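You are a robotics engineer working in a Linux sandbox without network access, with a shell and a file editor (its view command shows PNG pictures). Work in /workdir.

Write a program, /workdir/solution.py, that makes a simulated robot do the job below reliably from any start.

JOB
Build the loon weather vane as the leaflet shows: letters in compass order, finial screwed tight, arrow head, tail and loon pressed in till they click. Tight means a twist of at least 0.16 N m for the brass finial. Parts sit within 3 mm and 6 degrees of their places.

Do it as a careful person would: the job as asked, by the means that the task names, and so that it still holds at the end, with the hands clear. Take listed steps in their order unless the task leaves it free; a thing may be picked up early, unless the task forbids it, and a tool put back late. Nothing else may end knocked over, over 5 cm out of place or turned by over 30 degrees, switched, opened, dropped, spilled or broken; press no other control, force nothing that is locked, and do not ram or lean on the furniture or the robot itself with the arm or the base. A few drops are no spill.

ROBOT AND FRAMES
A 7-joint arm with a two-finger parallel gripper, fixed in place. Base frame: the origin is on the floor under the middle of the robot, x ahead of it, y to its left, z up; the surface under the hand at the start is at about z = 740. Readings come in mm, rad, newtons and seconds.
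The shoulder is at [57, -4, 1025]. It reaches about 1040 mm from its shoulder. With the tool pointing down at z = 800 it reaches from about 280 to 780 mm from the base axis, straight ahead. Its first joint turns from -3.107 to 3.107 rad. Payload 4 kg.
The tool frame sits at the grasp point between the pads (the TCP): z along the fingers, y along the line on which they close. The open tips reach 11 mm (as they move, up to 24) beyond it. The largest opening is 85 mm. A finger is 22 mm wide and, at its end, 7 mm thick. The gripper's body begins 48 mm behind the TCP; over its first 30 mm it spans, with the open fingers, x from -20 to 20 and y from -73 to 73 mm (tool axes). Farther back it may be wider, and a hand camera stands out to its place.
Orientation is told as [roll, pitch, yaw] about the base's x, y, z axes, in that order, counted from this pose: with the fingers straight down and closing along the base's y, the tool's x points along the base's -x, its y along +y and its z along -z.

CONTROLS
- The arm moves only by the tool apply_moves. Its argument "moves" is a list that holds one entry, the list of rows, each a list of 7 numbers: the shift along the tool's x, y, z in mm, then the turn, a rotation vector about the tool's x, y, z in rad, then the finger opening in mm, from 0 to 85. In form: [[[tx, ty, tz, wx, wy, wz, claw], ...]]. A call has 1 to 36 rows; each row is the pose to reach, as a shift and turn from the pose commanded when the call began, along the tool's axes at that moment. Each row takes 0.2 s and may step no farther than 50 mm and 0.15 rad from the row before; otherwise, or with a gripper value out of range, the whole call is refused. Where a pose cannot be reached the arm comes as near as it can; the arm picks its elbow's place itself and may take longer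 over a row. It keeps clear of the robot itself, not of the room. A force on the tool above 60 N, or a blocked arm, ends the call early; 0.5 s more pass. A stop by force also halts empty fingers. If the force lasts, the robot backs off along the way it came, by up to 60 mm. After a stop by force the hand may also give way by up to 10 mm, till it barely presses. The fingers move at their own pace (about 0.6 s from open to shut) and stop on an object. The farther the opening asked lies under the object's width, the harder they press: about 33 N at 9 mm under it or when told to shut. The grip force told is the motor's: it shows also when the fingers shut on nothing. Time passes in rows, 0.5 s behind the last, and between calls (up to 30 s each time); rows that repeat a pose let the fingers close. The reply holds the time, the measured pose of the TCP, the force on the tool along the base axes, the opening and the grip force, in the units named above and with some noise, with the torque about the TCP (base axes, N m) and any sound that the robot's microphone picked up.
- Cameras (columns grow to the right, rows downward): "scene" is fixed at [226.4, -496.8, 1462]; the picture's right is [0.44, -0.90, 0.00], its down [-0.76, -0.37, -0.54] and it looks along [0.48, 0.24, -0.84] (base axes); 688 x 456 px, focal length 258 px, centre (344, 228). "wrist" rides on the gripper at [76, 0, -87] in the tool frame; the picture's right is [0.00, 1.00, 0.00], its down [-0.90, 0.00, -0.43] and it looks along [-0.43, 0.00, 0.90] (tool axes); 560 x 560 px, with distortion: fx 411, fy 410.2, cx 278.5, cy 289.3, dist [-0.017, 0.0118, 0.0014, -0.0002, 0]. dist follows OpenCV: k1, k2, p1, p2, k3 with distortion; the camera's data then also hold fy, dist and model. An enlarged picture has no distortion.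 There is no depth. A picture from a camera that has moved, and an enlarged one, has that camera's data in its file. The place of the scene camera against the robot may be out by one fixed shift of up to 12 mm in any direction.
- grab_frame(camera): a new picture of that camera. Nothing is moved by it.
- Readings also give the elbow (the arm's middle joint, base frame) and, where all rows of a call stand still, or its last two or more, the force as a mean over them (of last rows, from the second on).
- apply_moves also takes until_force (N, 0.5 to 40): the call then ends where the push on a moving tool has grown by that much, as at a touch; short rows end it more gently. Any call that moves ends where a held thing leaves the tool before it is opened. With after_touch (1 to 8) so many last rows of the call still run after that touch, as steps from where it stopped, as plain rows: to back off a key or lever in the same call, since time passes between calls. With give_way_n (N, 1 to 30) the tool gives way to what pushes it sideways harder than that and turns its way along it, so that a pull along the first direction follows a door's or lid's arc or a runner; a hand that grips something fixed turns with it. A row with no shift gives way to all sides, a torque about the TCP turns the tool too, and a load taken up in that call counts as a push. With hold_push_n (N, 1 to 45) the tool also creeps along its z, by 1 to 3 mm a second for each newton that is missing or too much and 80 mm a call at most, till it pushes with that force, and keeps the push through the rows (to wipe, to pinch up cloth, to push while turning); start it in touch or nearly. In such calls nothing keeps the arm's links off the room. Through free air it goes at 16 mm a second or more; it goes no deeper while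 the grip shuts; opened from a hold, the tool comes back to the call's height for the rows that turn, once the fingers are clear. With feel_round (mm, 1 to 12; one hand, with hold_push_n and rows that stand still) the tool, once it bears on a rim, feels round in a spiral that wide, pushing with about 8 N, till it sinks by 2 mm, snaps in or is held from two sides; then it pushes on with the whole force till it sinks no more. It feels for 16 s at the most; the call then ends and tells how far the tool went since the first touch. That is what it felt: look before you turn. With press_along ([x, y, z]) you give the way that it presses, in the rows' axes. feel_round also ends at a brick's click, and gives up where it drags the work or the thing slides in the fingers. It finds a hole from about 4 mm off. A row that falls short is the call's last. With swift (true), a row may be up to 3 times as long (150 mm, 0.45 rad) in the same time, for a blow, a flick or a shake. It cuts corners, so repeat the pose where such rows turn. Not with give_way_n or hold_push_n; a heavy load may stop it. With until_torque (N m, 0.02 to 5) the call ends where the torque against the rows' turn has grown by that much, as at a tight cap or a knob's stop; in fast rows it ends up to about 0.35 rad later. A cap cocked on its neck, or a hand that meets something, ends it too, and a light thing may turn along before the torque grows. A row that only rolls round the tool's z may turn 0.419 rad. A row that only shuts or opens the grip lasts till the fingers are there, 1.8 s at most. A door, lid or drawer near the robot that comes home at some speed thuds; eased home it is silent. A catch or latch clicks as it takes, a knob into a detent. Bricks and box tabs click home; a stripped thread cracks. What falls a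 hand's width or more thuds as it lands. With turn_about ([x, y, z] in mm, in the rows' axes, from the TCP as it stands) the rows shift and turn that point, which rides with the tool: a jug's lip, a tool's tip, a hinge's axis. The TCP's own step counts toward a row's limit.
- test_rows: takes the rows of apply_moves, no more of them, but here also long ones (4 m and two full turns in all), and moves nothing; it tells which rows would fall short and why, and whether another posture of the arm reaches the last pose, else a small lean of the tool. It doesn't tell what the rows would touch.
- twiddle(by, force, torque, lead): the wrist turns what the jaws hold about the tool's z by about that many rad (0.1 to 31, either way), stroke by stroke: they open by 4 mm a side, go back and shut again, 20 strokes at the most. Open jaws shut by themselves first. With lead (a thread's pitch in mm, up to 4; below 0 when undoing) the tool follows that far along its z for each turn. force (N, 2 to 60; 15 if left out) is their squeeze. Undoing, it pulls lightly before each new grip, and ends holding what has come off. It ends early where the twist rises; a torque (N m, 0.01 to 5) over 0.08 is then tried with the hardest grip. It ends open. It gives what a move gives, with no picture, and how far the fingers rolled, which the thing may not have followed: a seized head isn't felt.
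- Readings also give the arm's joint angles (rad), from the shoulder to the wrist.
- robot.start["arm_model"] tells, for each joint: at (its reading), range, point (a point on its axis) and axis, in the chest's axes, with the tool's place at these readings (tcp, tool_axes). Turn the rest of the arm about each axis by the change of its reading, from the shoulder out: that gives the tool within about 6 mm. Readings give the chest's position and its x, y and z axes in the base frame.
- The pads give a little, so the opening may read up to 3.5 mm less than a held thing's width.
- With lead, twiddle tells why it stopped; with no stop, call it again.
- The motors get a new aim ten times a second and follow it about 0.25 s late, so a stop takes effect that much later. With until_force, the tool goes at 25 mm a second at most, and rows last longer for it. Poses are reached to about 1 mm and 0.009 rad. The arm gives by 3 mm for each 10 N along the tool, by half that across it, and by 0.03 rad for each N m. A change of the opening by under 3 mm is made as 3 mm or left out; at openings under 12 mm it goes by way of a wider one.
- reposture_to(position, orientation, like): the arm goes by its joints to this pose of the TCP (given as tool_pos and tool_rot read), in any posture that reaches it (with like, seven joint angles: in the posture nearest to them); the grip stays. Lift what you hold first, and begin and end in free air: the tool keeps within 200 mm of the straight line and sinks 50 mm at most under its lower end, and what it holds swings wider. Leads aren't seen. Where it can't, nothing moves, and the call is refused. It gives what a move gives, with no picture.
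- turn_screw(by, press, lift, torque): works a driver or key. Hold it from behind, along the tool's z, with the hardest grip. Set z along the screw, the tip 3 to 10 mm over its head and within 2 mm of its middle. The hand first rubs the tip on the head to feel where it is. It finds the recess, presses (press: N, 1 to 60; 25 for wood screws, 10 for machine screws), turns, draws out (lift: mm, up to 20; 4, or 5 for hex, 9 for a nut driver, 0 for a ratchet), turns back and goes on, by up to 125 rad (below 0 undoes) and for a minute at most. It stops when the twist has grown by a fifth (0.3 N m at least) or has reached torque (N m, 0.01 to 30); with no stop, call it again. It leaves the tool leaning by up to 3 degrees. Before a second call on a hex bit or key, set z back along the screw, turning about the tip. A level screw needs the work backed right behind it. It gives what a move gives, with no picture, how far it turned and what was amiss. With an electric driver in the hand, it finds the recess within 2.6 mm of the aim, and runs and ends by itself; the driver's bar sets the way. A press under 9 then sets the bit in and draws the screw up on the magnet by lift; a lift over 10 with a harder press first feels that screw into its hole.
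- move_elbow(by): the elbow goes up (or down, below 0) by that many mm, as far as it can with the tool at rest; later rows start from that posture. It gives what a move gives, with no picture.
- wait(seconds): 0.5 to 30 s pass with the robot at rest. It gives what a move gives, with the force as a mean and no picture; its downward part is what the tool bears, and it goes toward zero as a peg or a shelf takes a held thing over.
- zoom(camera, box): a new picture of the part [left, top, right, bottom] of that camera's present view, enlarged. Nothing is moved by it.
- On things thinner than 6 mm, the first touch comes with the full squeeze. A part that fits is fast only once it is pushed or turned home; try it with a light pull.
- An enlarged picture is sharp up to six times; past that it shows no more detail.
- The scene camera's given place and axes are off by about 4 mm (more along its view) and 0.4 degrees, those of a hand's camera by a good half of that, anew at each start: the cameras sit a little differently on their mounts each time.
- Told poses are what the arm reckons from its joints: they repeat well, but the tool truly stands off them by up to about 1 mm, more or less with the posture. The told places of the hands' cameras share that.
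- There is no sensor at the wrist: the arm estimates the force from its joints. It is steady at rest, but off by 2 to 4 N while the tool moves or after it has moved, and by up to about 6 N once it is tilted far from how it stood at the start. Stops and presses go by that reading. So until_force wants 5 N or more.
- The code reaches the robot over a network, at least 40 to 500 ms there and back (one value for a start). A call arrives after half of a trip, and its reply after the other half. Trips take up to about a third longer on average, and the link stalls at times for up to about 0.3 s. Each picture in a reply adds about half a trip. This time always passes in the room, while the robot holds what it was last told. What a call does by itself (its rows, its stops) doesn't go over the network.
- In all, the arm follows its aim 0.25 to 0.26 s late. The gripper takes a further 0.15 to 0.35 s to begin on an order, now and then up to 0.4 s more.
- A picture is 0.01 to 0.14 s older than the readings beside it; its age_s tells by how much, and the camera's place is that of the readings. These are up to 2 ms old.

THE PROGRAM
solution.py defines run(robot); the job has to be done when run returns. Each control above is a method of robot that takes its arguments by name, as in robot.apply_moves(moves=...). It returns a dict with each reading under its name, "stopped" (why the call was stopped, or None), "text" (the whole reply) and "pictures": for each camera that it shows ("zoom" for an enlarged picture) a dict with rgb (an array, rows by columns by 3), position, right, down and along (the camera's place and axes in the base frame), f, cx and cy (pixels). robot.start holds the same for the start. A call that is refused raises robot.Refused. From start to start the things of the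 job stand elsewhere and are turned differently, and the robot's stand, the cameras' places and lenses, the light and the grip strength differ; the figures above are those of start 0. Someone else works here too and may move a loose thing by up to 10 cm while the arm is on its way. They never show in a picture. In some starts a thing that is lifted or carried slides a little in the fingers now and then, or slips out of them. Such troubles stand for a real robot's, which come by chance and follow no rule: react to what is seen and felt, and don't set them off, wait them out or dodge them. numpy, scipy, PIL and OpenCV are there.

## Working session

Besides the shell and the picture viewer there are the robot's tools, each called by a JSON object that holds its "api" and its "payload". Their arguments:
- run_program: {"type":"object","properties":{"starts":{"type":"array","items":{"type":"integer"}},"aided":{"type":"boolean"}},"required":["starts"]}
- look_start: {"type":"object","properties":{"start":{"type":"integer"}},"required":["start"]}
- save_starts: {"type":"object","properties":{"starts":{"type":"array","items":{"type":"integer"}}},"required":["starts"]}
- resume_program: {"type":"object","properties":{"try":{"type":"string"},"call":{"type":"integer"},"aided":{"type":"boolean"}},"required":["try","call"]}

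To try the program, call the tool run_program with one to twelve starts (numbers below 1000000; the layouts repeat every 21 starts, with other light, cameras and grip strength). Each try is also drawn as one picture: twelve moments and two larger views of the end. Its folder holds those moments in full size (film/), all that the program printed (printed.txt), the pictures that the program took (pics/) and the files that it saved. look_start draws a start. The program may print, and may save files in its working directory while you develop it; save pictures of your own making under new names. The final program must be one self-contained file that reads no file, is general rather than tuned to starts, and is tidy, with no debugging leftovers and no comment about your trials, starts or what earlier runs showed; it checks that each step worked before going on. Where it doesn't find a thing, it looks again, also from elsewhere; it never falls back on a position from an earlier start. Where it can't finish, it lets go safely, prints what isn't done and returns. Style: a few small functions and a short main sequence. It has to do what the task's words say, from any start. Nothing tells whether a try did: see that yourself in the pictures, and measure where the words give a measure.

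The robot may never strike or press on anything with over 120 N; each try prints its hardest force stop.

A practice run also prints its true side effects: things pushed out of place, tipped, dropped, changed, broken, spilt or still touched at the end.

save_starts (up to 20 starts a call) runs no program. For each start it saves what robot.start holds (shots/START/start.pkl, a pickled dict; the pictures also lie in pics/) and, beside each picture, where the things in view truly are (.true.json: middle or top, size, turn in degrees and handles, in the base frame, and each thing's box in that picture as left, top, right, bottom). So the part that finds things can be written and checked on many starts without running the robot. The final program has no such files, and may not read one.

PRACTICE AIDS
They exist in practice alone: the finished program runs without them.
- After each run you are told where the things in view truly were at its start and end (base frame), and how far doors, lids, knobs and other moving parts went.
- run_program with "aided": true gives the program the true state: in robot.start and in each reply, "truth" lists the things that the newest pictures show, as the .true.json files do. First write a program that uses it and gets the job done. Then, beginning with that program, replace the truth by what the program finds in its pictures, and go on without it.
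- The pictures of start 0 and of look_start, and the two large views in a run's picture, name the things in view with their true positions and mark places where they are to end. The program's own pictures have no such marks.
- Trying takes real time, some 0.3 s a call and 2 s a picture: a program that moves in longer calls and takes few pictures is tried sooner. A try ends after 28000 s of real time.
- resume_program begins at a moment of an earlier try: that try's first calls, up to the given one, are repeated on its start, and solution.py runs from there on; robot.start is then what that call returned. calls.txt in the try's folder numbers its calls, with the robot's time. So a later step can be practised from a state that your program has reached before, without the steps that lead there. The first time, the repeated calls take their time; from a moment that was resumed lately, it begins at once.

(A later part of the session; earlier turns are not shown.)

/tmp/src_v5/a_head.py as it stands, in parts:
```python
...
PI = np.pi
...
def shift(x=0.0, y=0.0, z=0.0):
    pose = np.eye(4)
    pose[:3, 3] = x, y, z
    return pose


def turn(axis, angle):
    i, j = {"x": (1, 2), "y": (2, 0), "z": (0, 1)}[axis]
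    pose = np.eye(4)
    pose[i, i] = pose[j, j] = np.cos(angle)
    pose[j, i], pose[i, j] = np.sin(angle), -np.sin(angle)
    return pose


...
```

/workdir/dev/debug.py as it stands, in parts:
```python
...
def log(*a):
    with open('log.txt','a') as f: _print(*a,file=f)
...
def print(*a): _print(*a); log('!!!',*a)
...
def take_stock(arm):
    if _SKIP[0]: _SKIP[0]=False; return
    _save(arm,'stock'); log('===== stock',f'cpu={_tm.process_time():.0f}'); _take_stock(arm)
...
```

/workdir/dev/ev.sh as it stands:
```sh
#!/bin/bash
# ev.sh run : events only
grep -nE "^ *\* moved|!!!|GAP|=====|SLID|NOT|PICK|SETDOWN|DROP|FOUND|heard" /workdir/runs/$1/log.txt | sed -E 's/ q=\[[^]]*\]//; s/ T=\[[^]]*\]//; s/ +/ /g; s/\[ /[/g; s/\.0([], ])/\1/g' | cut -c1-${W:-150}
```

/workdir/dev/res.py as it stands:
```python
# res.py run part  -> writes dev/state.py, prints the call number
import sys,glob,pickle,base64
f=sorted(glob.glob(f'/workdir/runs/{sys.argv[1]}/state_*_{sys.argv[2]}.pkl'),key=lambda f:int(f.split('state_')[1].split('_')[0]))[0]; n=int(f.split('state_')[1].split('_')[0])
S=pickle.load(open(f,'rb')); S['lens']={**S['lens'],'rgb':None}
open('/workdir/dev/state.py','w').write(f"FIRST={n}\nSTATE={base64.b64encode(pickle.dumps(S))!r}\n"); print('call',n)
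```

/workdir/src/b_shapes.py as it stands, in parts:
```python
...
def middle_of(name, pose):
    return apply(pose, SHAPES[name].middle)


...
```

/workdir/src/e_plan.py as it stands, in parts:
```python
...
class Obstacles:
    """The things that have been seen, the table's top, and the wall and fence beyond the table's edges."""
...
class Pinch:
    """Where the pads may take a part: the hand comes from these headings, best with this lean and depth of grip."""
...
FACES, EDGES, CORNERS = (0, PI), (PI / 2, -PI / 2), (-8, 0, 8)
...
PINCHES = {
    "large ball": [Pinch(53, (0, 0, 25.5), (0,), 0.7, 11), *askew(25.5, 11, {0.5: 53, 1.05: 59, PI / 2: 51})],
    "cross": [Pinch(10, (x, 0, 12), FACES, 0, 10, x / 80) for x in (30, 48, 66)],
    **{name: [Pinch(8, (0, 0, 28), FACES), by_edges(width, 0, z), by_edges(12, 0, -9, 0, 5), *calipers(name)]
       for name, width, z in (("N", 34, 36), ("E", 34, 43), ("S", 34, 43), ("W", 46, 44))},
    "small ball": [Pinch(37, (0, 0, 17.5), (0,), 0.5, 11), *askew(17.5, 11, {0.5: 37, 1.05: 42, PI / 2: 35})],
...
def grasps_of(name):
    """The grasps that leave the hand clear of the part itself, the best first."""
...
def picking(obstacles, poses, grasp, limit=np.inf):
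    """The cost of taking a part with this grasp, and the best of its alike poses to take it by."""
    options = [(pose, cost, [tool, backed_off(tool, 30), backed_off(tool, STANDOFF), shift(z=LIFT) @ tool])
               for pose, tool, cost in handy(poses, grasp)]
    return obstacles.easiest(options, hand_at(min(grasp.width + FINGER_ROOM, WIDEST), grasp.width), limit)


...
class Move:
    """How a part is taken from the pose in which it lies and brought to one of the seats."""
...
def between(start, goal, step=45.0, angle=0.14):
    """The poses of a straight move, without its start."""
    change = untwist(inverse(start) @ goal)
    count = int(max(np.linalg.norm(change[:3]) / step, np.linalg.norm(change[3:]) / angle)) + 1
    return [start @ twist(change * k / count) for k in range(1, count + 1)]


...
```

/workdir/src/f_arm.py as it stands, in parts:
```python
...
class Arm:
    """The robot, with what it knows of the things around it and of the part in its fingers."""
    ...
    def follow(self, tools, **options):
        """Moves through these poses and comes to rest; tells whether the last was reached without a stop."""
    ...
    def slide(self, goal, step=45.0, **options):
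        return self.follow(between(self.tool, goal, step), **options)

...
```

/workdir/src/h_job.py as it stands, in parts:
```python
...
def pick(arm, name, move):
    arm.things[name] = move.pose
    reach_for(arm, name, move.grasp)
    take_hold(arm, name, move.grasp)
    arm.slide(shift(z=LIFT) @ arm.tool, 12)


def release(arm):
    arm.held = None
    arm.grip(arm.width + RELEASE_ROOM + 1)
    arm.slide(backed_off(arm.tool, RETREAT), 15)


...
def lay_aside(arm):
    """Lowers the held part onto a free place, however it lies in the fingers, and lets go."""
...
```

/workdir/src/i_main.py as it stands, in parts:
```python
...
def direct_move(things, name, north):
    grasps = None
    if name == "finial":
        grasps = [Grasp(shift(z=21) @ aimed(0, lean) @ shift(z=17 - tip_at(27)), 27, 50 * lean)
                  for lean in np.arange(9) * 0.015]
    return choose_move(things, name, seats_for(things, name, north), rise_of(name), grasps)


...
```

```bash
cd /workdir && W=170 dev/ev.sh 027_start14 | grep -A40 "===== finial" | head -60; echo; W=170 dev/ev.sh 027_start12 | grep -A25 "===== shaft" | head -50
```

```text
443:===== finial cpu=160
444:PICK finial cost=1.54 at=[-10.61 0. 31.61] w=27 lean=45
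450:!!! Setback: the finial isn't where it was
451:===== stock cpu=167
456:===== find_lost ['finial'] fallen set() cpu=169
461: FOUND {'finial': [478.7, 363.1, 753.7]} left []
465:===== finial cpu=177
466:PICK finial cost=1.57 at=[-10.61 0. 31.61] w=27 lean=45
472:!!! Setback: the finial isn't where it was
473:===== stock cpu=184
478:===== find_lost ['finial'] fallen set() cpu=186
483: FOUND {'finial': [478.1, 360.8, 753.7]} left []
487:===== finial cpu=192
488:PICK finial cost=1.56 at=[-10.61 0. 31.61] w=27 lean=45
494:!!! Setback: the finial isn't where it was
495:===== stock cpu=196
500:===== find_lost ['finial'] fallen set() cpu=198
505: FOUND {'finial': [478.6, 363.5, 753.7]} left []
509:===== finial cpu=206
510:PICK finial cost=1.56 at=[-10.61 0. 31.61] w=27 lean=45
521: SLID d=[-0.75 -0.06 -0.77] w=[-0. 2.29 -0. ] belief=[2.28 -0.06 13.44]
524:SETDOWN finial [672.5 -90. 740. ] True
534: GAP -4.3
536: * moved finial [673, -89, 764] -120 4 -> [673, -91, 763] -120 0
538:PICK finial cost=4.35 at=[-0.39 0. 27.5 ] w=27 lean=3
568: GAP 5.2
577:===== head cpu=222
581:PICK head cost=1.10 at=[26. -0. 7.97] w=8 lean=0
608: * moved shaft [665, 297, 941] -179 0 -> [665, 298, 942] -179 2
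609: * moved ring [665, 298, 960] -11 0 -> [665, 298, 960] -11 2
611: GAP -5.1
612:#518 t=1209 apply_m n=13 {'until_force': 12} p=[504.2 293.3 948.1] F=[0.7 -0.8 4.2] g=7.9/29.2 stopped in row 11: the force on the tool changed by as much as was aske
618:===== tail cpu=232
622:PICK tail cost=1.48 at=[-22.52 -0. 9.03] w=8 lean=30
649: * moved head [507, 294, 933] -179 2 -> [507, 295, 946] -179 2
651: GAP -5.4
652:#548 t=1272 apply_m n=13 {'until_force': 12} p=[822.3 300.2 949.7] F=[-1.2 -0.7 13.1] g=7.9/29.1 {'heard': 'snap'}
653: * moved head [507, 295, 946] -179 2 -> [507, 295, 948] -179 3
657: * moved head [507, 295, 948] -179 3 -> [507, 296, 945] -179 2
659:===== loon cpu=242
663:PICK loon cost=0.54 at=[-0. -0. 33.] w=12 lean=0
689: * moved head [507, 296, 945] -179 2 -> [507, 296, 933] -179 2
690: * moved tail [828, 300, 932] -179 2 -> [828, 300, 944] -179 2
691: GAP -3.3
692:#579 t=1332 apply_m n=13 {'until_force': 12} p=[589.5 297. 978.8] F=[-1.6 -3.1 2.1] g=12.0/29.2 stopped in row 8: the force on the tool changed by as much as was aske
693: * moved head [507, 296, 933] -179 2 -> [507, 297, 935] -179 2
695: * moved tail [828, 300, 944] -179 2 -> [828, 299, 942] -179 2
697: * moved head [507, 297, 935] -179 2 -> [507, 296, 937] -179 1
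698: * moved tail [828, 299, 942] -179 2 -> [829, 300, 940] -179 1
701: * moved shaft [665, 298, 942] -179 2 -> [666, 298, 941] -179 0
702: * moved ring [665, 298, 960] -11 2 -> [666, 298, 960] -12 0
703: * moved head [507, 296, 937] -179 1 -> [507, 296, 939] -179 0
704: * moved tail [829, 300, 940] -179 1 -> [829, 300, 938] -179 0
729:!!! The weather vane is built.

436:===== shaft cpu=162
437:PICK shaft cost=3.05 at=[-0. -4.58 40.08] w=24 lean=15
453: NOT SEEN
456: NOT SEEN
459: NOT SEEN
462: NOT SEEN
463:!!! Setback: can't see how the shaft lies in the fingers
464:===== stock cpu=173
467:===== shaft cpu=173
471: NOT SEEN
474: NOT SEEN
477: NOT SEEN
480: NOT SEEN
481:!!! Setback: can't see how the shaft lies in the fingers
482:SETDOWN shaft [700.37 -276.1 740. ] True
487: NOT SEEN
490: NOT SEEN
493: NOT SEEN
496: NOT SEEN
506:===== stock cpu=185
511:===== find_lost ['shaft'] fallen {'shaft'} cpu=187
533: FOUND {'shaft': [700.3, -269.2, 754]} left []
534:===== shaft cpu=208
535:PICK shaft cost=0.43 at=[-29. -0. 26.47] w=8 lean=0
571: GAP -0.1
575:===== ring cpu=215
576:PICK ring cost=1.25 at=[0. 0. 25.28] w=22 lean=0
585: SLID d=[0.02 -0.01 -0.72] w=[-0. 0.07 0. ] belief=[0.09 -0.01 20.08]
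603: GAP 0.3
607:===== finial cpu=218
608:PICK finial cost=3.19 at=[4.62 -11.16 23. ] w=46 lean=0
619:SETDOWN finial [90.56 -573.92 753.7 ] False
623: SLID d=[-0.25 0.06 1.35] w=[0.01 2.22 -0.01] belief=[-0.73 0.06 13.62]
628: GAP 0.6
631: * moved finial [101, -553, 754] -28 90 -> [99, -552, 754] -23 91
632:PICK finial cost=1.09 at=[-10.61 0. 31.61] w=27 lean=45
642: SLID d=[-0.49 -0.02 -0.44] w=[-0. 3.35 -0. ] belief=[2.4 -0.02 13.15]
645:SETDOWN finial [100.76 -553.31 740. ] True
653: GAP -1.3
655: * moved finial [101, -553, 763] -171 4 -> [99, -553, 763] -171 0
657:PICK finial cost=0.98 at=[0. 0. 27.51] w=27 lean=0
688: GAP 5.8
696:===== head cpu=236
700:PICK head cost=1.31 at=[24.7 -0. 7.88] w=8 lean=-7
709: SLID d=[-0.03 -0.08 -0.43] w=[-0.01 0.17 -0.01] belief=[4.56 -0.08 14.94]
724:!!! Setback: the shaft isn't where it was
725:===== stock cpu=243
732:===== find_lost ['mast'] fallen {'shaft', 'finial'} cpu=248
```

```bash
cd /workdir && sed -n 443,520p runs/027_start14/log.txt | grep -E "fit|PICK|!!!" | cut -c1-200; echo; sed -n 436,500p runs/027_start12/log.txt | grep -E "fit|PICK|!!!|in hand" | cut -c1-200; cat dev/fm.py
```

```text
PICK finial cost=1.54 at=[-10.61   0.    31.61] w=27 lean=45 q=[1.1  0.91 1.94 1.65 0.71 0.43]
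  fit099 finial q=0.64 d=[ 5.8   0.75 -0.  ] w=[ 0.    0.   -3.57] at=[484.35 361.26 753.7 ] yaw=-3.7 true=[477.0, 362.0, 754.0] 176.0 91
  fit100 finial q=0.48 d=[ 0.32 -0.49 -0.  ] w=[-0.    0.   -2.13] at=[484.67 360.78 753.7 ] yaw=-13.4 true=[477.0, 362.0, 754.0] 176.0 91
!!! Setback: the finial isn't where it was
  fit101 finial q=0.71 d=[-1.64  0.42 -0.  ] w=[-0.   -0.    0.87] at=[478.69 363.08 753.7 ] yaw=-93.0 true=[477.0, 362.0, 754.0] 176.0 91
  fit102 finial q=0.31 d=[ 1.61 -4.04  0.  ] w=[-0.    0.    0.38] at=[482.3 362.8 753.7] yaw=86.5 true=[477.0, 362.0, 754.0] 176.0 91
  fit103 mast q=0.72 d=[ 0.4   0.09 -0.  ] w=[ 0.   -0.    0.08] at=[665.61 296.39 860.14] yaw=1.3 true=[665.0, 298.0, 858.0] 92.0 0
  fit104 shaft q=0.58 d=[ 0.52  0.4  -0.08] w=[-0.05  1.22 -0.04] at=[665.1  295.98 942.55] yaw=-178.8 true=[665.0, 297.0, 941.0] -179.0 0
PICK finial cost=1.57 at=[-10.61   0.    31.61] w=27 lean=45 q=[1.1  0.91 1.95 1.69 0.71 0.41]
  fit105 finial q=0.65 d=[ 5.82 -1.73  0.  ] w=[-0.   -0.   -2.01] at=[484.51 361.34 753.7 ] yaw=177.7 true=[477.0, 362.0, 754.0] 176.0 91
  fit106 finial q=0.49 d=[ 0.4   0.18 -0.  ] w=[ 0.    0.   -0.71] at=[484.9  361.52 753.7 ] yaw=176.0 true=[477.0, 362.0, 754.0] 176.0 91
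!!! Setback: the finial isn't where it was
  fit107 finial q=0.74 d=[ 1.41 -0.18  0.  ] w=[-0.   -0.   -0.71] at=[478.07 360.8  753.7 ] yaw=-94.2 true=[477.0, 362.0, 754.0] 176.0 91
  fit108 finial q=0.42 d=[-1.57 -3.49  0.  ] w=[-0.   -0.   -0.03] at=[481.71 360.41 753.7 ] yaw=86.5 true=[477.0, 362.0, 754.0] 176.0 91
  fit109 mast q=0.73 d=[-0.53 -0.33  0.  ] w=[-0.    0.   -0.36] at=[665.08 296.06 860.14] yaw=0.9 true=[665.0, 298.0, 858.0] 92.0 0
  fit110 shaft q=0.59 d=[-0.1   0.37 -0.02] w=[-0.06  1.08  0.32] at=[665.19 295.69 942.62] yaw=-178.9 true=[665.0, 297.0, 941.0] -179.0 0
PICK finial cost=1.56 at=[-10.61   0.    31.61] w=27 lean=45 q=[1.1  0.91 1.94 1.65 0.71 0.42]
  fit111 finial q=0.66 d=[5.91 0.46 0.  ] w=[ 0.    0.   -3.47] at=[483.97 361.25 753.7 ] yaw=84.9 true=[477.0, 362.0, 754.0] 176.0 91
  fit112 finial q=0.47 d=[ 0.91 -0.14 -0.  ] w=[0.   0.   7.36] at=[484.88 361.11 753.7 ] yaw=123.0 true=[477.0, 362.0, 754.0] 176.0 91
!!! Setback: the finial isn't where it was
  fit113 finial q=0.71 d=[-2.12  0.61 -0.  ] w=[-0.  -0.   0.8] at=[478.57 363.53 753.7 ] yaw=-93.0 true=[477.0, 362.0, 754.0] 176.0 91
  fit114 finial q=0.31 d=[ 2.06 -4.27  0.  ] w=[-0.    0.    0.04] at=[482.22 363.23 753.7 ] yaw=86.3 true=[477.0, 362.0, 754.0] 176.0 91
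  fit115 mast q=0.73 d=[-0.28 -0.06 -0.  ] w=[-0.    0.    0.13] at=[664.79 296.01 860.14] yaw=1.0 true=[665.0, 298.0, 858.0] 92.0 0
  fit116 shaft q=0.59 d=[-0.42  0.41 -0.01] w=[-0.06  1.02 -0.1 ] at=[665.23 295.61 942.62] yaw=-178.9 true=[665.0, 297.0, 941.0] -179.0 0
PICK finial cost=1.56 at=[-10.61   0.    31.61] w=27 lean=45 q=[1.1  0.91 1.94 1.68 0.71 0.41]
  fit117 finial q=0.61 d=[ 5.8  -1.82 -0.  ] w=[-0.   -0.   -4.81] at=[484.37 361.71 753.7 ] yaw=171.7 true=[477.0, 362.0, 754.0] 176.0 91
  fit118 finial q=0.53 d=[-0.11 -0.78 -0.  ] w=[ 0.    0.   -2.25] at=[484.26 360.93 753.7 ] yaw=169.6 true=[477.0, 362.0, 754.0] 176.0 91
  fit119 finial q=0.58 d=[ 0.01 -0.06 -1.07] w=[ 0.    2.29 -0.  ] at=[484.09 360.91 754.79] yaw=162.9 true=[477.0, 362.0, 754.0] -130.0 91
  fit120 finial q=0.71 d=[ 4.73  0.04 -2.14] w=[-0.    2.29  0.  ] at=[479.46 361.83 755.86] yaw=162.9 true=[477.0, 362.0, 754.0] -130.0 91

PICK shaft cost=3.05 at=[-0.   -4.58 40.08] w=24 lean=15 q=[-1.31  1.24  0.59 -0.16  1.1   0.65]
  fit103 shaft q=0.73 d=[-0.16 -0.73  0.  ] w=[-0.    0.   -0.14] at=[ 303.61 -735.48  754.  ] yaw=-131.5 true=[304.0, -735.0, 754.0] -131.0 0
  fit104 shaft q=0.65 d=[ 0.29  0.41 -0.  ] w=[-0.    0.   -0.09] at=[ 303.9  -735.07  754.  ] yaw=-131.6 true=[304.0, -735.0, 754.0] -131.0 0
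  fit105 shaft q=0.59 d=[ 0.05  0.03 -0.65] w=[-0.01  0.83 -0.02] at=[ 304.32 -734.99  754.67] yaw=-131.9 true=[304.0, -735.0, 754.0] -131.0 0
  fit106 shaft q=0.59 d=[ 0.3   0.01 -0.94] w=[-0.    0.17 -0.01] at=[ 304.39 -735.03  754.95] yaw=-131.9 true=[304.0, -735.0, 754.0] -131.0 0
   * in hand shaft [-2.09 -0.16 26.98] tilt=0 yaw=-131.0 belief=[-2.31 -0.   26.51]
   * in hand shaft [-2.18  0.45 29.44] tilt=3 yaw=138.0 belief=[-2.31 -0.   26.51]
  fit107 shaft q=0.35 d=[-0.04 -0.    2.36] w=[ 0.    2.51 -0.  ] at=[ 427.54 -421.12 1021.52] yaw=134.4 true=[427.0, -421.0, 1021.0] 138.0 3
  fit108 shaft q=0.34 d=[-0.76  0.    4.07] w=[ 0.    0.07 -0.  ] at=[ 428.48 -420.17 1019.74] yaw=134.4 true=[427.0, -421.0, 1021.0] 138.0 3
  fit109 shaft q=0.35 d=[-0.03 -0.    2.03] w=[ 0.    2.25 -0.  ] at=[ 427.58 -421.08 1021.84] yaw=134.4 true=[427.0, -421.0, 1021.0] 138.0 3
  fit110 shaft q=0.29 d=[-0.25  0.01  1.83] w=[-0.   -5.09 -0.  ] at=[ 429.06 -419.61 1021.89] yaw=134.4 true=[427.0, -421.0, 1021.0] 138.0 3
  fit111 shaft q=0.36 d=[-0.02 -0.01  2.43] w=[0.   2.22 0.  ] at=[ 427.58 -421.09 1021.44] yaw=134.4 true=[427.0, -421.0, 1021.0] 138.0 3
  fit112 shaft q=0.35 d=[-0.75  0.    4.05] w=[ 0.    0.09 -0.  ] at=[ 428.46 -420.19 1019.76] yaw=134.4 true=[427.0, -421.0, 1021.0] 138.0 3
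  fit113 shaft q=0.35 d=[-0.   -0.01  1.99] w=[ 0.    1.67 -0.  ] at=[ 427.66 -421.01 1021.86] yaw=134.4 true=[427.0, -421.0, 1021.0] 138.0 3
  fit114 shaft q=0.33 d=[-2.21 -0.01  7.66] w=[  0.  -17.7  -0. ] at=[ 432.75 -415.98 1016.37] yaw=134.4 true=[427.0, -421.0, 1021.0] 138.0 3
!!! Setback: can't see how the shaft lies in the fingers
   * in hand shaft [-2.73 -0.44 29.81] tilt=3 yaw=138.0 belief=[-2.31 -0.   26.51]
  fit115 shaft q=0.36 d=[-0.02 -0.    2.43] w=[0.   2.01 0.01] at=[ 428.13 -421.47 1020.83] yaw=134.1 true=[428.0, -422.0, 1020.0] 138.0 3
  fit116 shaft q=0.34 d=[-0.66  0.    3.86] w=[ 0.    0.08 -0.  ] at=[ 428.93 -420.67 1019.34] yaw=134.1 true=[428.0, -422.0, 1020.0] 138.0 3
  fit117 shaft q=0.34 d=[-0.02 -0.    1.92] w=[0.   1.93 0.  ] at=[ 428.14 -421.45 1021.34] yaw=134.1 true=[428.0, -422.0, 1020.0] 138.0 3
  fit118 shaft q=0.33 d=[-1.3   0.    5.02] w=[ 0.   -4.87 -0.  ] at=[ 430.3  -419.35 1018.1 ] yaw=134.1 true=[428.0, -422.0, 1020.0] 138.0 3
  fit119 shaft q=0.37 d=[-0.02 -0.01  2.41] w=[0.  2.1 0. ] at=[ 428.12 -421.49 1020.86] yaw=134.1 true=[428.0, -422.0, 1020.0] 138.0 3
  fit120 shaft q=0.36 d=[-1.07  0.01  4.16] w=[-0.    2.72 -0.  ] at=[ 428.74 -420.85 1019.13] yaw=134.1 true=[428.0, -422.0, 1020.0] 138.0 3
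  fit121 shaft q=0.35 d=[-0.03  0.    1.95] w=[0.   2.08 0.  ] at=[ 428.11 -421.47 1021.31] yaw=134.1 true=[428.0, -422.0, 1020.0] 138.0 3
  fit122 shaft q=0.33 d=[-1.27 -0.01  5.24] w=[-0.   -6.41  0.  ] at=[ 430.57 -419.1  1017.88] yaw=134.1 true=[428.0, -422.0, 1020.0] 138.0 3
!!! Setback: can't see how the shaft lies in the fingers
   * in hand shaft [-2.83  0.75 29.37] tilt=3 yaw=-177.0 belief=[-2.31 -0.   26.51]
  fit123 shaft q=0.37 d=[-0.06  0.01  2.51] w=[ 0.    2.42 -0.  ] at=[ 700.74 -277.32  777.48] yaw=179.9 true=[700.0, -277.0, 777.0] -177.0 3
  fit124 shaft q=0.38 d=[-0.44  0.01  3.22] w=[0.   2.65 0.  ] at=[ 700.74 -277.    776.77] yaw=179.9 true=[700.0, -277.0, 777.0] -177.0 3
  fit125 shaft q=0.35 d=[-0.07  0.    2.37] w=[ 0.    2.03 -0.  ] at=[ 700.75 -277.2   777.6 ] yaw=179.9 true=[700.0, -277.0, 777.0] -177.0 3
  fit126 shaft q=0.32 d=[-0.47 -0.    2.55] w=[ 0.    0.57 -0.  ] at=[ 700.75 -276.43  777.38] yaw=179.9 true=[700.0, -277.0, 777.0] -177.0 3
  fit127 shaft q=0.36 d=[-0.02 -0.    2.47] w=[ 0.    2.16 -0.  ] at=[ 700.75 -277.29  777.51] yaw=179.9 true=[700.0, -277.0, 777.0] -177.0 3
  fit128 shaft q=0.39 d=[-0.46  0.    3.27] w=[ 0.    2.61 -0.  ] at=[ 700.75 -276.97  776.72] yaw=179.9 true=[700.0, -277.0, 777.0] -177.0 3
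  fit129 shaft q=0.36 d=[-0.02  0.01  2.25] w=[ 0.    1.81 -0.  ] at=[ 700.74 -277.2   777.71] yaw=179.9 true=[700.0, -277.0, 777.0] -177.0 3
  fit130 shaft q=0.38 d=[-0.59 -0.    2.72] w=[-0.    2.67  0.  ] at=[ 700.75 -276.85  777.28] yaw=179.9 true=[700.0, -277.0, 777.0] -177.0 3
   * in hand shaft [-3.67 -0.12 29.12] tilt=5 yaw=-87.0 belief=[-2.31 -0.   26.51]
# fm.py run:fit ...  -> /tmp/m.png
import cv2,glob,sys,numpy as np
T=[]
for a in sys.argv[1:]:
    r,n=a.split(':'); im=cv2.imread(glob.glob(f'/workdir/runs/{r}/f{int(n):03d}_*.jpg')[0])
    for k in range(im.shape[1]//560):
        t=cv2.resize(im[:,560*k:560*k+560],(360,360),interpolation=cv2.INTER_AREA); cv2.putText(t,a[-9:],(4,14),0,.45,(0,0,255),1); T.append(t)
T+=[T[0]*0]*(-len(T)%3 if len(T)>3 else 0); cv2.imwrite('/tmp/m.png',np.concatenate([np.concatenate(T[i:i+3],1) for i in range(0,len(T),3)]))
```

```bash
cd /workdir && cat src/c_vision.py
```

```text
# ---------------------------------------------------------------- fitting shapes to pictures

class View:
    """An undistorted picture with its camera's pose, in whatever frame the fitted poses use."""

    def __init__(self, rgb, camera, focal, centre):
        self.rgb, self.camera, self.focal, self.centre = rgb, camera, focal, np.array(centre)
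        self.eye = camera[:3, 3]
        self.screens, self.focus, self.depth = np.empty((0, 3, 3)), self.eye, np.inf

    def tone(self):
        return cv2.GaussianBlur(np.log(self.rgb.astype(np.float32) + 20), (0, 0), 1.0)

    def project(self, points):
        local = (points - self.eye) @ self.camera[:3, :3]
        return self.centre + self.focal * local[..., :2] / np.maximum(local[..., 2:], 1.0)

    def scale(self, points):
        """Pixels per mm at these points."""
        return self.focal / np.maximum((points - self.eye) @ self.camera[:3, 2], 1.0)

    def shows(self, points, border=2):
        pixels = self.project(points)
        return np.all((pixels > border) & (pixels < np.array(self.rgb.shape[1::-1]) - 1 - border), axis=-1)

    def on_level(self, pixels, z):
        rays = np.concatenate([(pixels - self.centre) / self.focal, np.ones_like(pixels[..., :1])], -1)
        rays = rays @ self.camera[:3, :3].T
        return self.eye + rays * (z - self.eye[2]) / rays[..., 2:]


def sample(image, pixels):
    pixels = pixels.astype(np.float32)
    return cv2.remap(image, pixels[..., 0], pixels[..., 1], cv2.INTER_LINEAR, borderMode=cv2.BORDER_REPLICATE)


def hidden(view, points, triangles):
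    """Which points lie behind one of the triangles."""
    pixels, spots = view.project(triangles), view.project(points)
    corners = triangles[np.all((pixels.max(1) > spots.min(0)) & (pixels.min(1) < spots.max(0)), axis=1)] - view.eye
    corners = corners[np.abs(np.linalg.det(corners)) > 1e-3]
    rays = points - view.eye
    rays = rays - 0.6 * unit(rays)
    weights = (np.linalg.inv(corners.transpose(0, 2, 1)).reshape(-1, 3) @ rays.T).reshape(-1, 3, len(points))
    return ((weights.min(1) > 1e-7) & (weights.sum(1) > 1)).any(0)


def outline(shape, pose, view, count=500):
    """Points on the shape's outlines and sharp edges that the view shows, and their directions, in its frame."""
    a, b, left, right = shape.edges.transpose(1, 0, 2)
    sight = apply(inverse(pose), view.eye) - a
    front = np.sum(left * sight, 1) > 0, np.sum(right * sight, 1) > 0
    keep = (front[0] != front[1]) | (front[0] & (np.sum(left * right, 1) < 0.8))
    a, b = a[keep], b[keep]
    lengths = np.linalg.norm(view.project(apply(pose, b)) - view.project(apply(pose, a)), axis=1)
    ends = np.cumsum(lengths)
    along = (np.arange(6 * count) + 0.5) * ends[-1] / (6 * count)
    index = np.searchsorted(ends, along)
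    points = b[index] - (b - a)[index] * ((ends[index] - along) / lengths[index])[:, None]
    placed = apply(pose, points)
    shown = np.flatnonzero(view.shows(placed, 6) & (np.linalg.norm(placed - view.focus, axis=1) < view.depth))
    shown = shown[::len(shown) // count + 1]
    if len(shown):
        screens = np.concatenate([apply(pose, shape.triangles), view.screens])
        shown = shown[~hidden(view, placed[shown], screens)]
    return points[shown], unit(b - a)[index[shown]]


def across_edges(view, pose, points, directions):
    """The pixels of edge points and the picture's directions across the edges."""
    pixels = view.project(apply(pose, points))
    along = unit(view.project(apply(pose, points + 0.1 * directions)) - pixels)
    return pixels, along[:, ::-1] * [1, -1]


def contrast(view, pixels, normals, reach):
    """The change of colour across each edge, for each whole pixel from -reach to reach."""
    steps = np.arange(-reach - 1, reach + 2)[None, :, None] * normals[:, None]
    sideways = (normals[:, ::-1] * [1, -1])[:, None]
    tone = sum(sample(view.tone, pixels[:, None] + steps + k * sideways) for k in (-1.5, 0, 1.5)) / 3
    return np.linalg.norm(tone[:, 2:] - tone[:, :-2], axis=-1)


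def nearest_edges(view, pixels, normals, reach):
    """How far off the nearest clear edge lies for each point, in pixels, and how clear it is."""
    size = int(np.ceil(reach)) + 1
    change = contrast(view, pixels, normals, size)
    before, here, after = change[:, :-2], change[:, 1:-1], change[:, 2:]
    offsets = np.arange(1 - size, size) + (after - before) / (2 * np.maximum(2 * here - before - after, 1e-6))
    peaks = (here >= before) & (here > after)
    clarity = np.where(peaks, here / (here + 0.12) * np.exp(-(np.clip(offsets, -99, 99) / reach) ** 2), 0)
    best = np.arange(len(pixels)), clarity.argmax(1)
    return np.where(peaks, offsets, 0)[best], np.where(peaks & (here > 0.035), here / (here + 0.12), 0)[best]


class Tracing:
    """A shape's edges just where one picture shows them; those that run across the picture count most."""

    def __init__(self, shape, pose, view):
        points, directions = outline(shape, pose, view)
        pixels, normals = across_edges(view, pose, points, directions)
        scales, camera = view.scale(apply(pose, points)), inverse(pose) @ view.camera
        offsets, clarity = nearest_edges(view, pixels, normals, 0.7 * scales.mean())
        points = points + (normals * (offsets / scales)[:, None]) @ camera[:3, :2].T
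        lengths = 0.1 * directions * (0.25 + np.abs(normals[:, 1:])) * (clarity[:, None] > 0.3)
        sights = unit(camera[:3, 3] - points)
        self.edges = np.stack([points - lengths, points + lengths, sights, -sights], 1)
        self.triangles, self.middle, self.radius = np.empty((0, 3, 3)), shape.middle, shape.radius


def nudged(pose, frame, vector):
    """The pose shifted and turned by a twist that is given in this frame."""
    return frame @ twist(vector) @ inverse(frame) @ pose


def edge_motion(view, points, normals, frame):
    """How each edge moves across itself in the picture for the six parts of a twist in the frame."""
    axes = frame[:3, :3].T
    steps = [*axes, *(np.cross(axis, points - frame[:3, 3]) for axis in axes)]
    pixels = view.project(points)
    return np.stack([np.sum((view.project(points + 1e-4 * step) - pixels) * normals, 1) for step in steps], 1) / 1e-4


def rough_fit(shape, pose, views, spread, frame):
    """The few poses within +-spread at which most edges find an edge in the pictures, each with its votes."""
    edges = [(view, *outline(shape, pose, view, 300)) for view in views]
    edges = [(view, *across_edges(view, pose, points, directions), apply(pose, points))
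             for view, points, directions in edges if len(points) > 4]
    if not edges:
        return [(0.0, pose)]
    lever = np.linalg.norm(np.concatenate([points for *_, points in edges]) - frame[:3, 3], axis=1).max()
    levers, grain = np.array([1, 1, 1, lever, lever, lever]), 0.35
    while np.prod(2 * np.round(spread * levers / grain) + 1) > 12000:
        grain *= 1.1
    counts = np.round(spread * levers / grain)
    grid = np.array(list(itertools.product(*[np.arange(-n, n + 1) * grain / l for n, l in zip(counts, levers)])))
    votes = []
    for view, pixels, normals, points in edges:
        moves = edge_motion(view, points, normals, frame).astype(np.float32) @ grid.T.astype(np.float32)
        reach = int(np.abs(moves).max()) + 2
        change = contrast(view, pixels, normals, reach)
        width = 2 * int(0.5 * grain * view.scale(frame[:3, 3])) + 3
        clarity = cv2.dilate(change ** 2 / (change ** 2 + 0.01), np.ones((1, width)))
        votes.append(np.take_along_axis(clarity, (moves + reach + 0.5).astype(int), 1))
    votes = np.concatenate(votes).mean(0) * (1 - 0.02 * np.sum((grid / np.maximum(spread, 1e-9)) ** 2, 1))
    peaks = []
    while len(peaks) < 5 and votes.max() > 0:
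        best = grid[votes.argmax()]
        peaks.append((votes.max(), nudged(pose, frame, best)))
        votes[np.abs((grid - best) * levers).max(1) < max(1.5 * grain, 1.0)] = 0
    return peaks or [(0.0, pose)]


def fine_fit(shape, pose, views, spread, frame):
    """Draws the shape onto the pictures' edges; gives the pose and how well its edges are borne out, 0 to 1."""
    stiffness = np.diag(1 / np.maximum(spread, 1e-6) ** 2)
    total, found = np.zeros(6), [np.zeros(1)]
    for reach in (1.2, 0.8, 0.5, 0.35):
        edges = [(view, *outline(shape, pose, view)) for view in views]
        for _ in range(2):
            normal, pull, found = stiffness.copy(), -stiffness @ total, [np.zeros(1)]
            for view, points, directions in edges:
                if len(points) < 5:
                    continue
                scale = view.scale(apply(pose, points.mean(0)))
                width = max(reach * scale, 1.5)
                pixels, normals = across_edges(view, pose, points, directions)
                offsets, clarity = nearest_edges(view, pixels, normals, width)
                motion = edge_motion(view, apply(pose, points), normals, frame)
                weights = clarity / (1 + (2 * offsets / width) ** 2) ** 2 / scale ** 2 * 300 / max(len(points), 100)
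                normal += motion.T @ (motion * weights[:, None])
                pull += motion.T @ (weights * offsets)
                found.append(np.minimum(clarity / 0.6, 1) * np.exp(-(offsets / width) ** 2))
            step = np.linalg.solve(normal, pull)
            pose, total = nudged(pose, frame, step), total + step
    return pose, np.concatenate(found).mean()


def fit(shape, pose, views, spread, frame=None, tries=5):
    """Searches within +-spread, the limits of a twist in the frame; gives the best pose and its fine score."""
    frame = shift(*apply(pose, shape.middle)) if frame is None else frame
    spread, step = np.array(spread, float), 0.26 if shape.radius < 100 else 0.13
    near = np.r_[spread[:3], np.minimum(spread[3:], step / 2)]
    search = near * (near * [1, 1, 1, *[min(shape.radius, 60)] * 3] > 1)
    counts = np.ceil(np.round((spread - near)[3:] / step, 3))
    peaks = [(votes * (1 - 0.1 * min(np.linalg.norm(start), 0.7)), peak)
             for start in itertools.product(*[np.arange(-count, count + 1) * step for count in counts])
             for votes, peak in rough_fit(shape, nudged(pose, frame, (0, 0, 0, *start)), views, search, frame)]
    peaks.sort(key=lambda peak: -peak[0])
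    fits = [fine_fit(shape, peak, views, near, frame) for votes, peak in peaks[:tries] if votes >= 0.8 * peaks[0][0]]
    return max(fits, key=lambda result: result[1])
```

```bash
cd /workdir && python3 dev/fm.py 027_start14:99 027_start14:100 027_start14:101 027_start12:105 027_start12:107 027_start14:120
```

```text
(no output)
```

View /tmp/m.png

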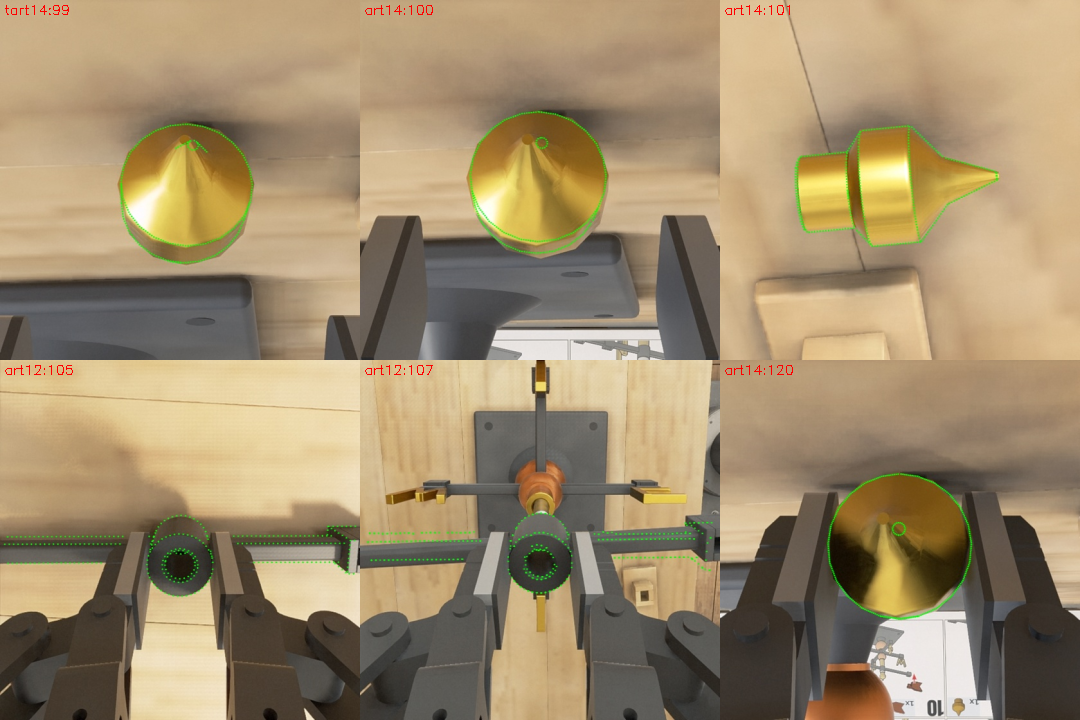

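```bash
cd /workdir && sed -n '245,262p;297,311p;346,362p' runs/027_start15/log.txt | sed -E 's/ q=\[[^]]*\]//; s/ T=\[[^]]*\]//; s/apply_m //; s/ +/ /g; s/\[ /[/g' | cut -c1-200
```

```text
PICK W cost=6.04 at=[8.7 16.36 16.95] w=66 lean=-13
#194 t=490 n=2 p=[625.8 533.4 891.8] F=[2.1 1.3 -2.8] g=80.3/0.0 
#195 t=496 n=21 p=[568.9 607.3 826.3] F=[0. 1.9 -1.1] g=80.3/0.1 
 fit103 W q=0.69 d=[0.19 0.24 0. ] w=[-0. 0. 0.28] at=[609.94 628.98 744.5 ] yaw=-163.8 true=[610.0, 629.0, 744.0] -164.0 91
#197 t=498 n=4 p=[587. 618. 791.4] F=[-0.2 2.3 -0.9] g=80.3/0.1 
 fit104 W q=0.73 d=[0.77 -0.07 0. ] w=[-0. -0. 0.05] at=[610.71 628.91 744.5 ] yaw=-163.8 true=[610.0, 629.0, 744.0] -164.0 91
#199 t=503 n=11 {'until_force': 10} p=[602.3 625.8 760.9] F=[-1.1 2. -0.3] g=80.3/0.0 
#200 t=505 n=2 p=[602.3 625.8 761.1] F=[-1.2 2.2 0. ] g=65.3/32.3 
 fit105 W q=0.60 d=[0. 0.02 0.32] w=[0.01 -0.24 -0.01] at=[611.05 628.37 744.19] yaw=-164.1 true=[611.0, 629.0, 744.0] -164.0 91
 fit106 W q=0.67 d=[2.29 0.02 -0.78] w=[0.02 0.34 -0.01] at=[609.04 627.15 745.25] yaw=-164.0 true=[611.0, 629.0, 744.0] -164.0 91
#202 t=509 n=6 p=[602.2 626.6 795.8] F=[-0.7 2. -0.9] g=65.3/32.5 
 * in hand W [1.56 -1.94 18.51] tilt=91 yaw=-164.0 belief=[0.74 -2.35 18.78]
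SETDOWN W [677.11 -146.2 744.5 ] False
#203 t=518 n=36 p=[753.4 117.2 975.4] F=[-1. 2. -1.3] g=39.3/2.6 stopped in row 36: the held thing left the tool; the commanded pose is now the measured one {'heard': 'thud', 'stopped in row 36': 'the
 * in hand W [-114.9 70.17 160.07] tilt=39 yaw=-77.0 belief=[0.74 -2.35 18.78]
#204 t=520 wait n=0 {'seconds': 0.6} p=[753.4 117.2 975.4] F=[-0.7 2. -0.5] g=0.0/26.3 
 * in hand W [-166.95 87.33 178.87] tilt=91 yaw=-105.0 belief=[0.74 -2.35 18.78]
!!! Setback: the W slipped out of the fingers
===== W cpu=208
PICK W cost=4.85 at=[0. 18.43 52. ] w=46 lean=90
#231 t=572 n=2 p=[591.4 145.1 915. ] F=[-0.1 0.3 -0.5] g=60.5/0.0 
#232 t=574 n=5 p=[601.4 137.6 837.7] F=[-0.1 1.6 -1.5] g=60.5/0.0 
 fit131 W q=0.69 d=[-0.17 -0.18 0. ] w=[0. -0. -0.1] at=[635.72 129.69 744.5 ] yaw=-104.9 true=[636.0, 130.0, 744.0] -105.0 91
#234 t=577 n=4 p=[601.8 139.4 797.8] F=[-0.6 1.4 -2. ] g=60.5/0.3 
 fit132 W q=0.71 d=[0.27 -0. 0. ] w=[0. -0. 0.08] at=[635.99 129.69 744.5 ] yaw=-104.8 true=[636.0, 130.0, 744.0] -105.0 91
#236 t=582 n=10 {'until_force': 10} p=[601.8 139.1 763.1] F=[-1.9 1.3 -1.6] g=60.5/0.0 
#237 t=584 n=2 p=[601.9 139.2 763.3] F=[-2. 1.2 -1.5] g=46.0/32.4 
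 fit133 W q=0.62 d=[-0.02 -0.06 0.54] w=[-0. -0.55 0.01] at=[636.2 130.18 744.3 ] yaw=-104.5 true=[636.0, 130.0, 744.0] -105.0 91
 fit134 W q=0.65 d=[-1.13 -0.08 1.45] w=[0. -0.6 0.02] at=[637.28 129.88 743.42] yaw=-104.5 true=[636.0, 130.0, 744.0] -105.0 91
#239 t=587 n=6 p=[601.7 138.2 798.1] F=[-0.1 0.4 -3.4] g=34.8/0.1 stopped in row 6: the held thing left the tool; the commanded pose is now the measured one {'stopped in row 6': 'the held thing left t
 * in hand W [-23.61 -1.17 54.01] tilt=91 yaw=-104.0 belief=[-35.46 -0. 18.66]
#240 t=589 wait n=0 {'seconds': 0.6} p=[601.7 138.2 798. ] F=[-0.1 0.4 -3.4] g=0.0/17.8 
!!! Setback: the W slipped out of the fingers
===== W cpu=222
PICK W cost=4.40 at=[0. 18.43 52. ] w=46 lean=90
#267 t=639 n=2 p=[579.5 144.3 915.4] F=[-0.2 1.4 -1.2] g=60.5/0.1 
#268 t=641 n=5 p=[590.8 138.9 838.2] F=[0.3 1.4 -1.3] g=60.5/0.0 
 fit159 W q=0.72 d=[0.2 0.01 -0. ] w=[0. -0. -0.06] at=[624.48 130.45 744.5 ] yaw=-104.2 true=[624.0, 131.0, 744.0] -104.0 91
#270 t=644 n=4 p=[590.6 139.4 797.2] F=[-1.4 0. -1.6] g=60.5/0.1 
 fit160 W q=0.71 d=[-0.16 0.13 0. ] w=[0. -0. 0.02] at=[624.32 130.58 744.5 ] yaw=-104.2 true=[624.0, 131.0, 744.0] -104.0 91
#272 t=648 n=10 {'until_force': 10} p=[589.8 139.2 763.4] F=[0.2 1. -1.1] g=60.5/0.2 
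#273 t=650 n=2 p=[590.3 139.2 763.4] F=[-1.7 1.5 -2.3] g=46.0/32.4 
 fit161 W q=0.69 d=[-0.06 0.04 0.31] w=[0. -0.31 -0.02] at=[624.43 130.64 744.39] yaw=-104.2 true=[624.0, 131.0, 744.0] -104.0 91
 fit162 W q=0.75 d=[-1.05 0.02 1.28] w=[0. -0.53 -0.02] at=[625.42 130.38 743.55] yaw=-104.2 true=[624.0, 131.0, 744.0] -104.0 91
#275 t=654 n=6 p=[590.2 139.1 798.3] F=[-0.5 0.4 -2.1] g=46.0/32.5 
 * in hand W [-34.72 0.41 19.37] tilt=91 yaw=-104.0 belief=[-35.06 -0. 18.97]
SETDOWN W [420.84 595.66 769. ] True
#276 t=656 n=36 p=[590.3 139.6 900.9] F=[0.4 0.2 -1.2] g=0.0/26.2 stopped in row 4: the held thing left the tool; the commanded pose is now the measured one {'stopped in row 4': 'the held thing left t
 * in hand W [46.94 -15.81 156.87] tilt=91 yaw=99.0 belief=[-35.06 -0. 18.97]
!!! Setback: the W slipped out of the fingers
```

```bash
cd /workdir && grep -h -B1 "isn't where it was" runs/02[0-7]*/log.txt | grep fit | awk '{print $2,$3,$4}' | sort | uniq -c | head -50; grep -h "PICK" runs/02[0-7]*/log.txt | awk '{n=$2; for(i=1;i<=NF;i++) if($i ~ /^w=/) w=$i; print n,w}' | sort | uniq -c
```

```text
      1 E q=0.30 d=[
      1 S q=0.47 d=[-2.01
      1 cross q=0.10 d=[-0.84
      1 cross q=0.10 d=[-1.47
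      1 cross q=0.12 d=[-2.17
      1 cross q=0.13 d=[
      1 finial q=0.07 d=[-9.95
      1 finial q=0.13 d=[9.11
      1 finial q=0.17 d=[-10.42
      1 finial q=0.22 d=[-1.58
      1 finial q=0.47 d=[
      1 finial q=0.48 d=[
      1 finial q=0.49 d=[
      1 large ball q=0.03
      1 large ball q=0.04
      1 large ball q=0.08
      1 mast q=0.20 d=[
      1 mast q=0.32 d=[-1.01
      1 mast q=0.33 d=[
      1 mast q=0.34 d=[7.89
      3 shaft q=0.00 d=[
      2 shaft q=0.00 d=[-0.
      2 shaft q=0.00 d=[0.
      1 shaft q=0.06 d=[
      1 shaft q=0.08 d=[1.96
      1 shaft q=0.16 d=[
      1 shaft q=0.17 d=[
      1 shaft q=0.17 d=[-2.53
      1 shaft q=0.27 d=[-0.54
      1 shaft q=0.27 d=[-1.
      1 shaft q=0.29 d=[-9.64
      1 shaft q=0.35 d=[0.12
      1 shaft q=0.45 d=[-0.64
      1 shaft q=0.49 d=[-0.01
      1 small ball q=0.03
      4 E w=34
     30 E w=8
     33 N w=8
     32 S w=8
      2 W w=46
      1 W w=66
     29 W w=8
     35 cross w=10
     64 finial w=27
      8 finial w=46
      8 head w=10
     18 head w=8
     32 large w=53
     19 loon w=12
     24 ring w=22
      3 shaft w=24
     27 shaft w=8
     27 sleeve w=20
     27 small w=37
     12 tail w=10
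     23 tail w=8
```

```bash
cd /workdir && cat dev/build.sh; for r in 025_start0 025_start1 025_start2 025_start6 025_start7 025_start8 027_start9 027_start11 027_start12 027_start13 027_start14; do echo $r slips=$(grep -c "slipped" runs/$r/log.txt) inhand=$(grep -c "in hand" runs/$r/log.txt) picks=$(grep -c PICK runs/$r/log.txt) $(grep -m1 -A12 "PICK W" runs/$r/log.txt | grep -oE "g=[78]\.[0-9]/[0-9.]+" | head -1); done; grep -h -A22 "PICK E.*w=34" runs/02[0-7]*/log.txt | grep -E "PICK|in hand|!!!|SETDOWN" | cut -c1-150
```

```text
#!/bin/bash
# build.sh [extra dev files...]
cd /workdir
{ cat src/[a-z]_*.py; for f in "$@"; do echo; cat dev/$f.py; done; } > solution.py
python -m py_compile solution.py && wc -l solution.py
025_start0 slips=0 inhand=95 picks=15 g=8.0/32.9
025_start1 slips=0 inhand=103 picks=16 g=8.1/35.7
025_start2 slips=0 inhand=95 picks=15 g=8.0/27.2
025_start6 slips=0 inhand=94 picks=18 g=8.1/41.3
025_start7 slips=0 inhand=93 picks=17 g=8.0/42.6
025_start8 slips=0 inhand=91 picks=17 g=8.0/32.8
027_start9 slips=2 inhand=101 picks=18 g=7.9/42.0
027_start11 slips=0 inhand=91 picks=16 g=8.0/33.6
027_start12 slips=0 inhand=114 picks=17 g=8.1/25.6
027_start13 slips=0 inhand=92 picks=16 g=8.1/27.1
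027_start14 slips=0 inhand=94 picks=18 g=7.9/28.6
PICK E cost=3.04 at=[ -0.   -16.66  51.57] w=34 lean=38 q=[ 0.33  0.93  1.4   0.95  0.72 -1.81]
   * in hand E [-8.86 -0.61 38.38] tilt=0 yaw=-133.0 belief=[-8.2  -0.   38.26]
   * in hand E [-5.56  0.37 37.63] tilt=1 yaw=-62.0 belief=[-8.2  -0.   38.26]
   * in hand E [-6.07  0.37 37.44] tilt=0 yaw=-63.0 belief=[-8.2  -0.   38.26]
   * in hand E [-6.31  0.45 37.39] tilt=0 yaw=-63.0 belief=[-8.2  -0.   38.26]
   * in hand E [-6.73  0.59 37.57] tilt=0 yaw=-63.0 belief=[-8.2  -0.   38.26]
   * in hand E [-6.09  0.28 37.18] tilt=0 yaw=-63.0 belief=[-8.2  -0.   38.26]
PICK E cost=6.12 at=[ -0.   -20.69  37.21] w=34 lean=53 q=[ 0.33  1.37  0.52 -0.29  0.64  0.46]
   * in hand E [-28.5   -1.23   3.76] tilt=91 yaw=-56.0 belief=[-29.04   0.     3.91]
SETDOWN E [539.78  31.21 744.5 ] False
   * in hand E [-29.07  -0.32   3.82] tilt=91 yaw=-56.0 belief=[-29.04   0.     3.91]
PICK E cost=5.82 at=[ -0.   -21.27  46.04] w=34 lean=60 q=[0.22 1.17 0.92 0.19 1.55 0.33]
   * in hand E [-14.68  -0.08  34.11] tilt=91 yaw=-57.0 belief=[-14.53  -0.    33.8 ]
SETDOWN E [813.54 268.99 769.  ] True
   * in hand E [156.71 -44.06 106.51] tilt=89 yaw=-50.0 belief=[-14.53  -0.    33.8 ]
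   * in hand E [159.17 -45.06 114.4 ] tilt=91 yaw=-57.0 belief=[-14.53  -0.    33.8 ]
!!! Setback: the E slipped out of the fingers
PICK E cost=4.76 at=[ 0.   19.76 51.44] w=34 lean=45 q=[ 0.01  0.87  2.2  -2.55  0.72 -0.06]
   * in hand E [-12.1   -0.52  40.14] tilt=91 yaw=-57.0 belief=[-10.54  -0.    38.58]
   * in hand E [-10.68   0.82  39.6 ] tilt=1 yaw=153.0 belief=[-10.54  -0.    38.58]
   * in hand E [-10.64   0.37  40.06] tilt=1 yaw=153.0 belief=[-10.54  -0.    38.58]
   * in hand E [-10.93   0.32  40.48] tilt=1 yaw=153.0 belief=[-10.54  -0.    38.58]
   * in hand E [-11.16  -0.2   39.68] tilt=1 yaw=153.0 belief=[-10.54  -0.    38.58]
```

```bash
cd /workdir && export OMP_NUM_THREADS=1 OPENBLAS_NUM_THREADS=1 && cat > dev/exp.py <<'EOF'
def wave(arm,name,pinch):
    PINCHES[name]=[pinch]; grasps_of.cache_clear()
    obstacles=Obstacles(arm.things,name)
    opts=[(picking(obstacles,[arm.things[name]],g)[0]+g.cost,k) for k,g in enumerate(grasps_of(name))]
    c,k=min(opts); g=grasps_of(name)[k]
    if not np.isfinite(c): log('no grasp'); return
    log('EXP',pinch)
    pick(arm,name,Move(c,g,arm.things[name],[]))
    low=arm.tool; high=shift(z=120)@low
    arm.follow(between(low,high)+between(high,high@turn('y',0.5))+between(high@turn('y',0.5),shift(0,90,0)@high)+between(shift(0,90,0)@high,high))
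    arm.slide(low); arm.slide(shift(z=-45)@low,4,until_force=6)
    p=arm.things[name]; release(arm); arm.things[name]=shift(z=744.5-middle_of(name,p)[2])@p
def run(robot):
    arm=Arm(robot); name='W'
    pick(arm,name,direct_move(arm.things,name,arm.north)); lay_aside(arm); take_stock(arm)
    for rep in range(3):
        for pinch in (Pinch(46,(0,0,52),EDGES,PI/2*1,6,0,0,(0,)),Pinch(46,(0,0,47),EDGES,PI/2,6,0,0,(0,)),Pinch(36,(0,0,15),EDGES,PI/2,6,0,0,(0,)),Pinch(36,(0,0,22),EDGES,0.8,6,0,0,(8,-8))):
            try: wave(arm,name,pinch)
            except Setback as s:
                print('Setback',s); take_stock(arm)
EOF
python3 dev/res.py 025_start0 W && dev/build.sh state debug exp
```

```text
call 128
2003 solution.py
```

{"api": "resume_program", "payload": {"try": "025_start0", "call": 128, "aided": true}}

```text
start 0: the program crashed; ended at 310 s after 16 calls; force stops 0; side effects: none; picture: runs/028_start0/film.png
truly, at the start (base frame, mm): weather vane mast middle [612.0, -186.0, 858.0], turned -98.0 degrees; large copper ball middle [378.0, -157.0, 765.0], turned 32.0 degrees; compass cross middle [588.0, 171.0, 750.0], turned 76.0 degrees; north letter middle [397.0, 62.0, 780.0], turned -87.0 degrees; east letter middle [390.0, 202.0, 780.0], turned -87.0 degrees; south letter middle [401.0, -8.0, 780.0], turned -87.0 degrees; west letter middle [394.0, 132.0, 781.0], turned -87.0 degrees; small copper ball middle [391.0, -573.0, 758.0], turned 127.0 degrees; long brass sleeve middle [349.0, -644.0, 761.0], turned -143.0 degrees; arrow shaft middle [671.0, -542.0, 754.0], turned 123.0 degrees; white bearing ring middle [456.0, -236.0, 744.0], turned -138.0 degrees; brass finial middle [321.0, 89.0, 754.0], turned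 122.0 degrees; arrow head middle [472.0, -619.0, 777.0], turned -97.0 degrees; loon figure middle [485.0, -507.0, 804.0], turned -97.0 degrees; arrow tail middle [499.0, -394.0, 776.0], turned -97.0 degrees; letter holder middle [395.0, 97.0, 752.0], turned -87.0 degrees
truly, at the end (base frame, mm): weather vane mast middle [612.0, -186.0, 858.0], turned -98.0 degrees; large copper ball middle [612.0, -187.0, 805.0], turned -141.0 degrees; compass cross middle [613.0, -187.0, 841.0], turned -98.0 degrees; north letter middle [397.0, 62.0, 780.0], turned -87.0 degrees; east letter middle [390.0, 202.0, 780.0], turned -87.0 degrees; south letter middle [401.0, -8.0, 780.0], turned -87.0 degrees; west letter middle [592.0, 146.0, 756.0], turned 150.0 degrees; small copper ball middle [391.0, -573.0, 758.0], turned 127.0 degrees; long brass sleeve middle [349.0, -644.0, 761.0], turned -143.0 degrees; arrow shaft middle [671.0, -542.0, 754.0], turned 123.0 degrees; white bearing ring middle [456.0, -236.0, 744.0], turned -138.0 degrees; brass finial middle [321.0, 89.0, 754.0], turned 122.0 degrees; arrow head middle [472.0, -619.0, 777.0], turned -97.0 degrees; loon figure middle [485.0, -507.0, 804.0], turned -97.0 degrees; arrow tail middle [499.0, -394.0, 776.0], turned -97.0 degrees; letter holder middle [395.0, 97.0, 752.0], turned -87.0 degrees
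Traceback (most recent call last):
  File "solution.py", line 2001, in run
    try: wave(arm,name,pinch)
         ~~~~^^^^^^^^^^^^^^^^
  File "solution.py", line 1987, in wave
    opts=[(picking(obstacles,[arm.things[name]],g)[0]+g.cost,k) for k,g in enumerate(grasps_of(name))]
                              ~~~~~~~~~~^^^^^^
KeyError: 'W'
```

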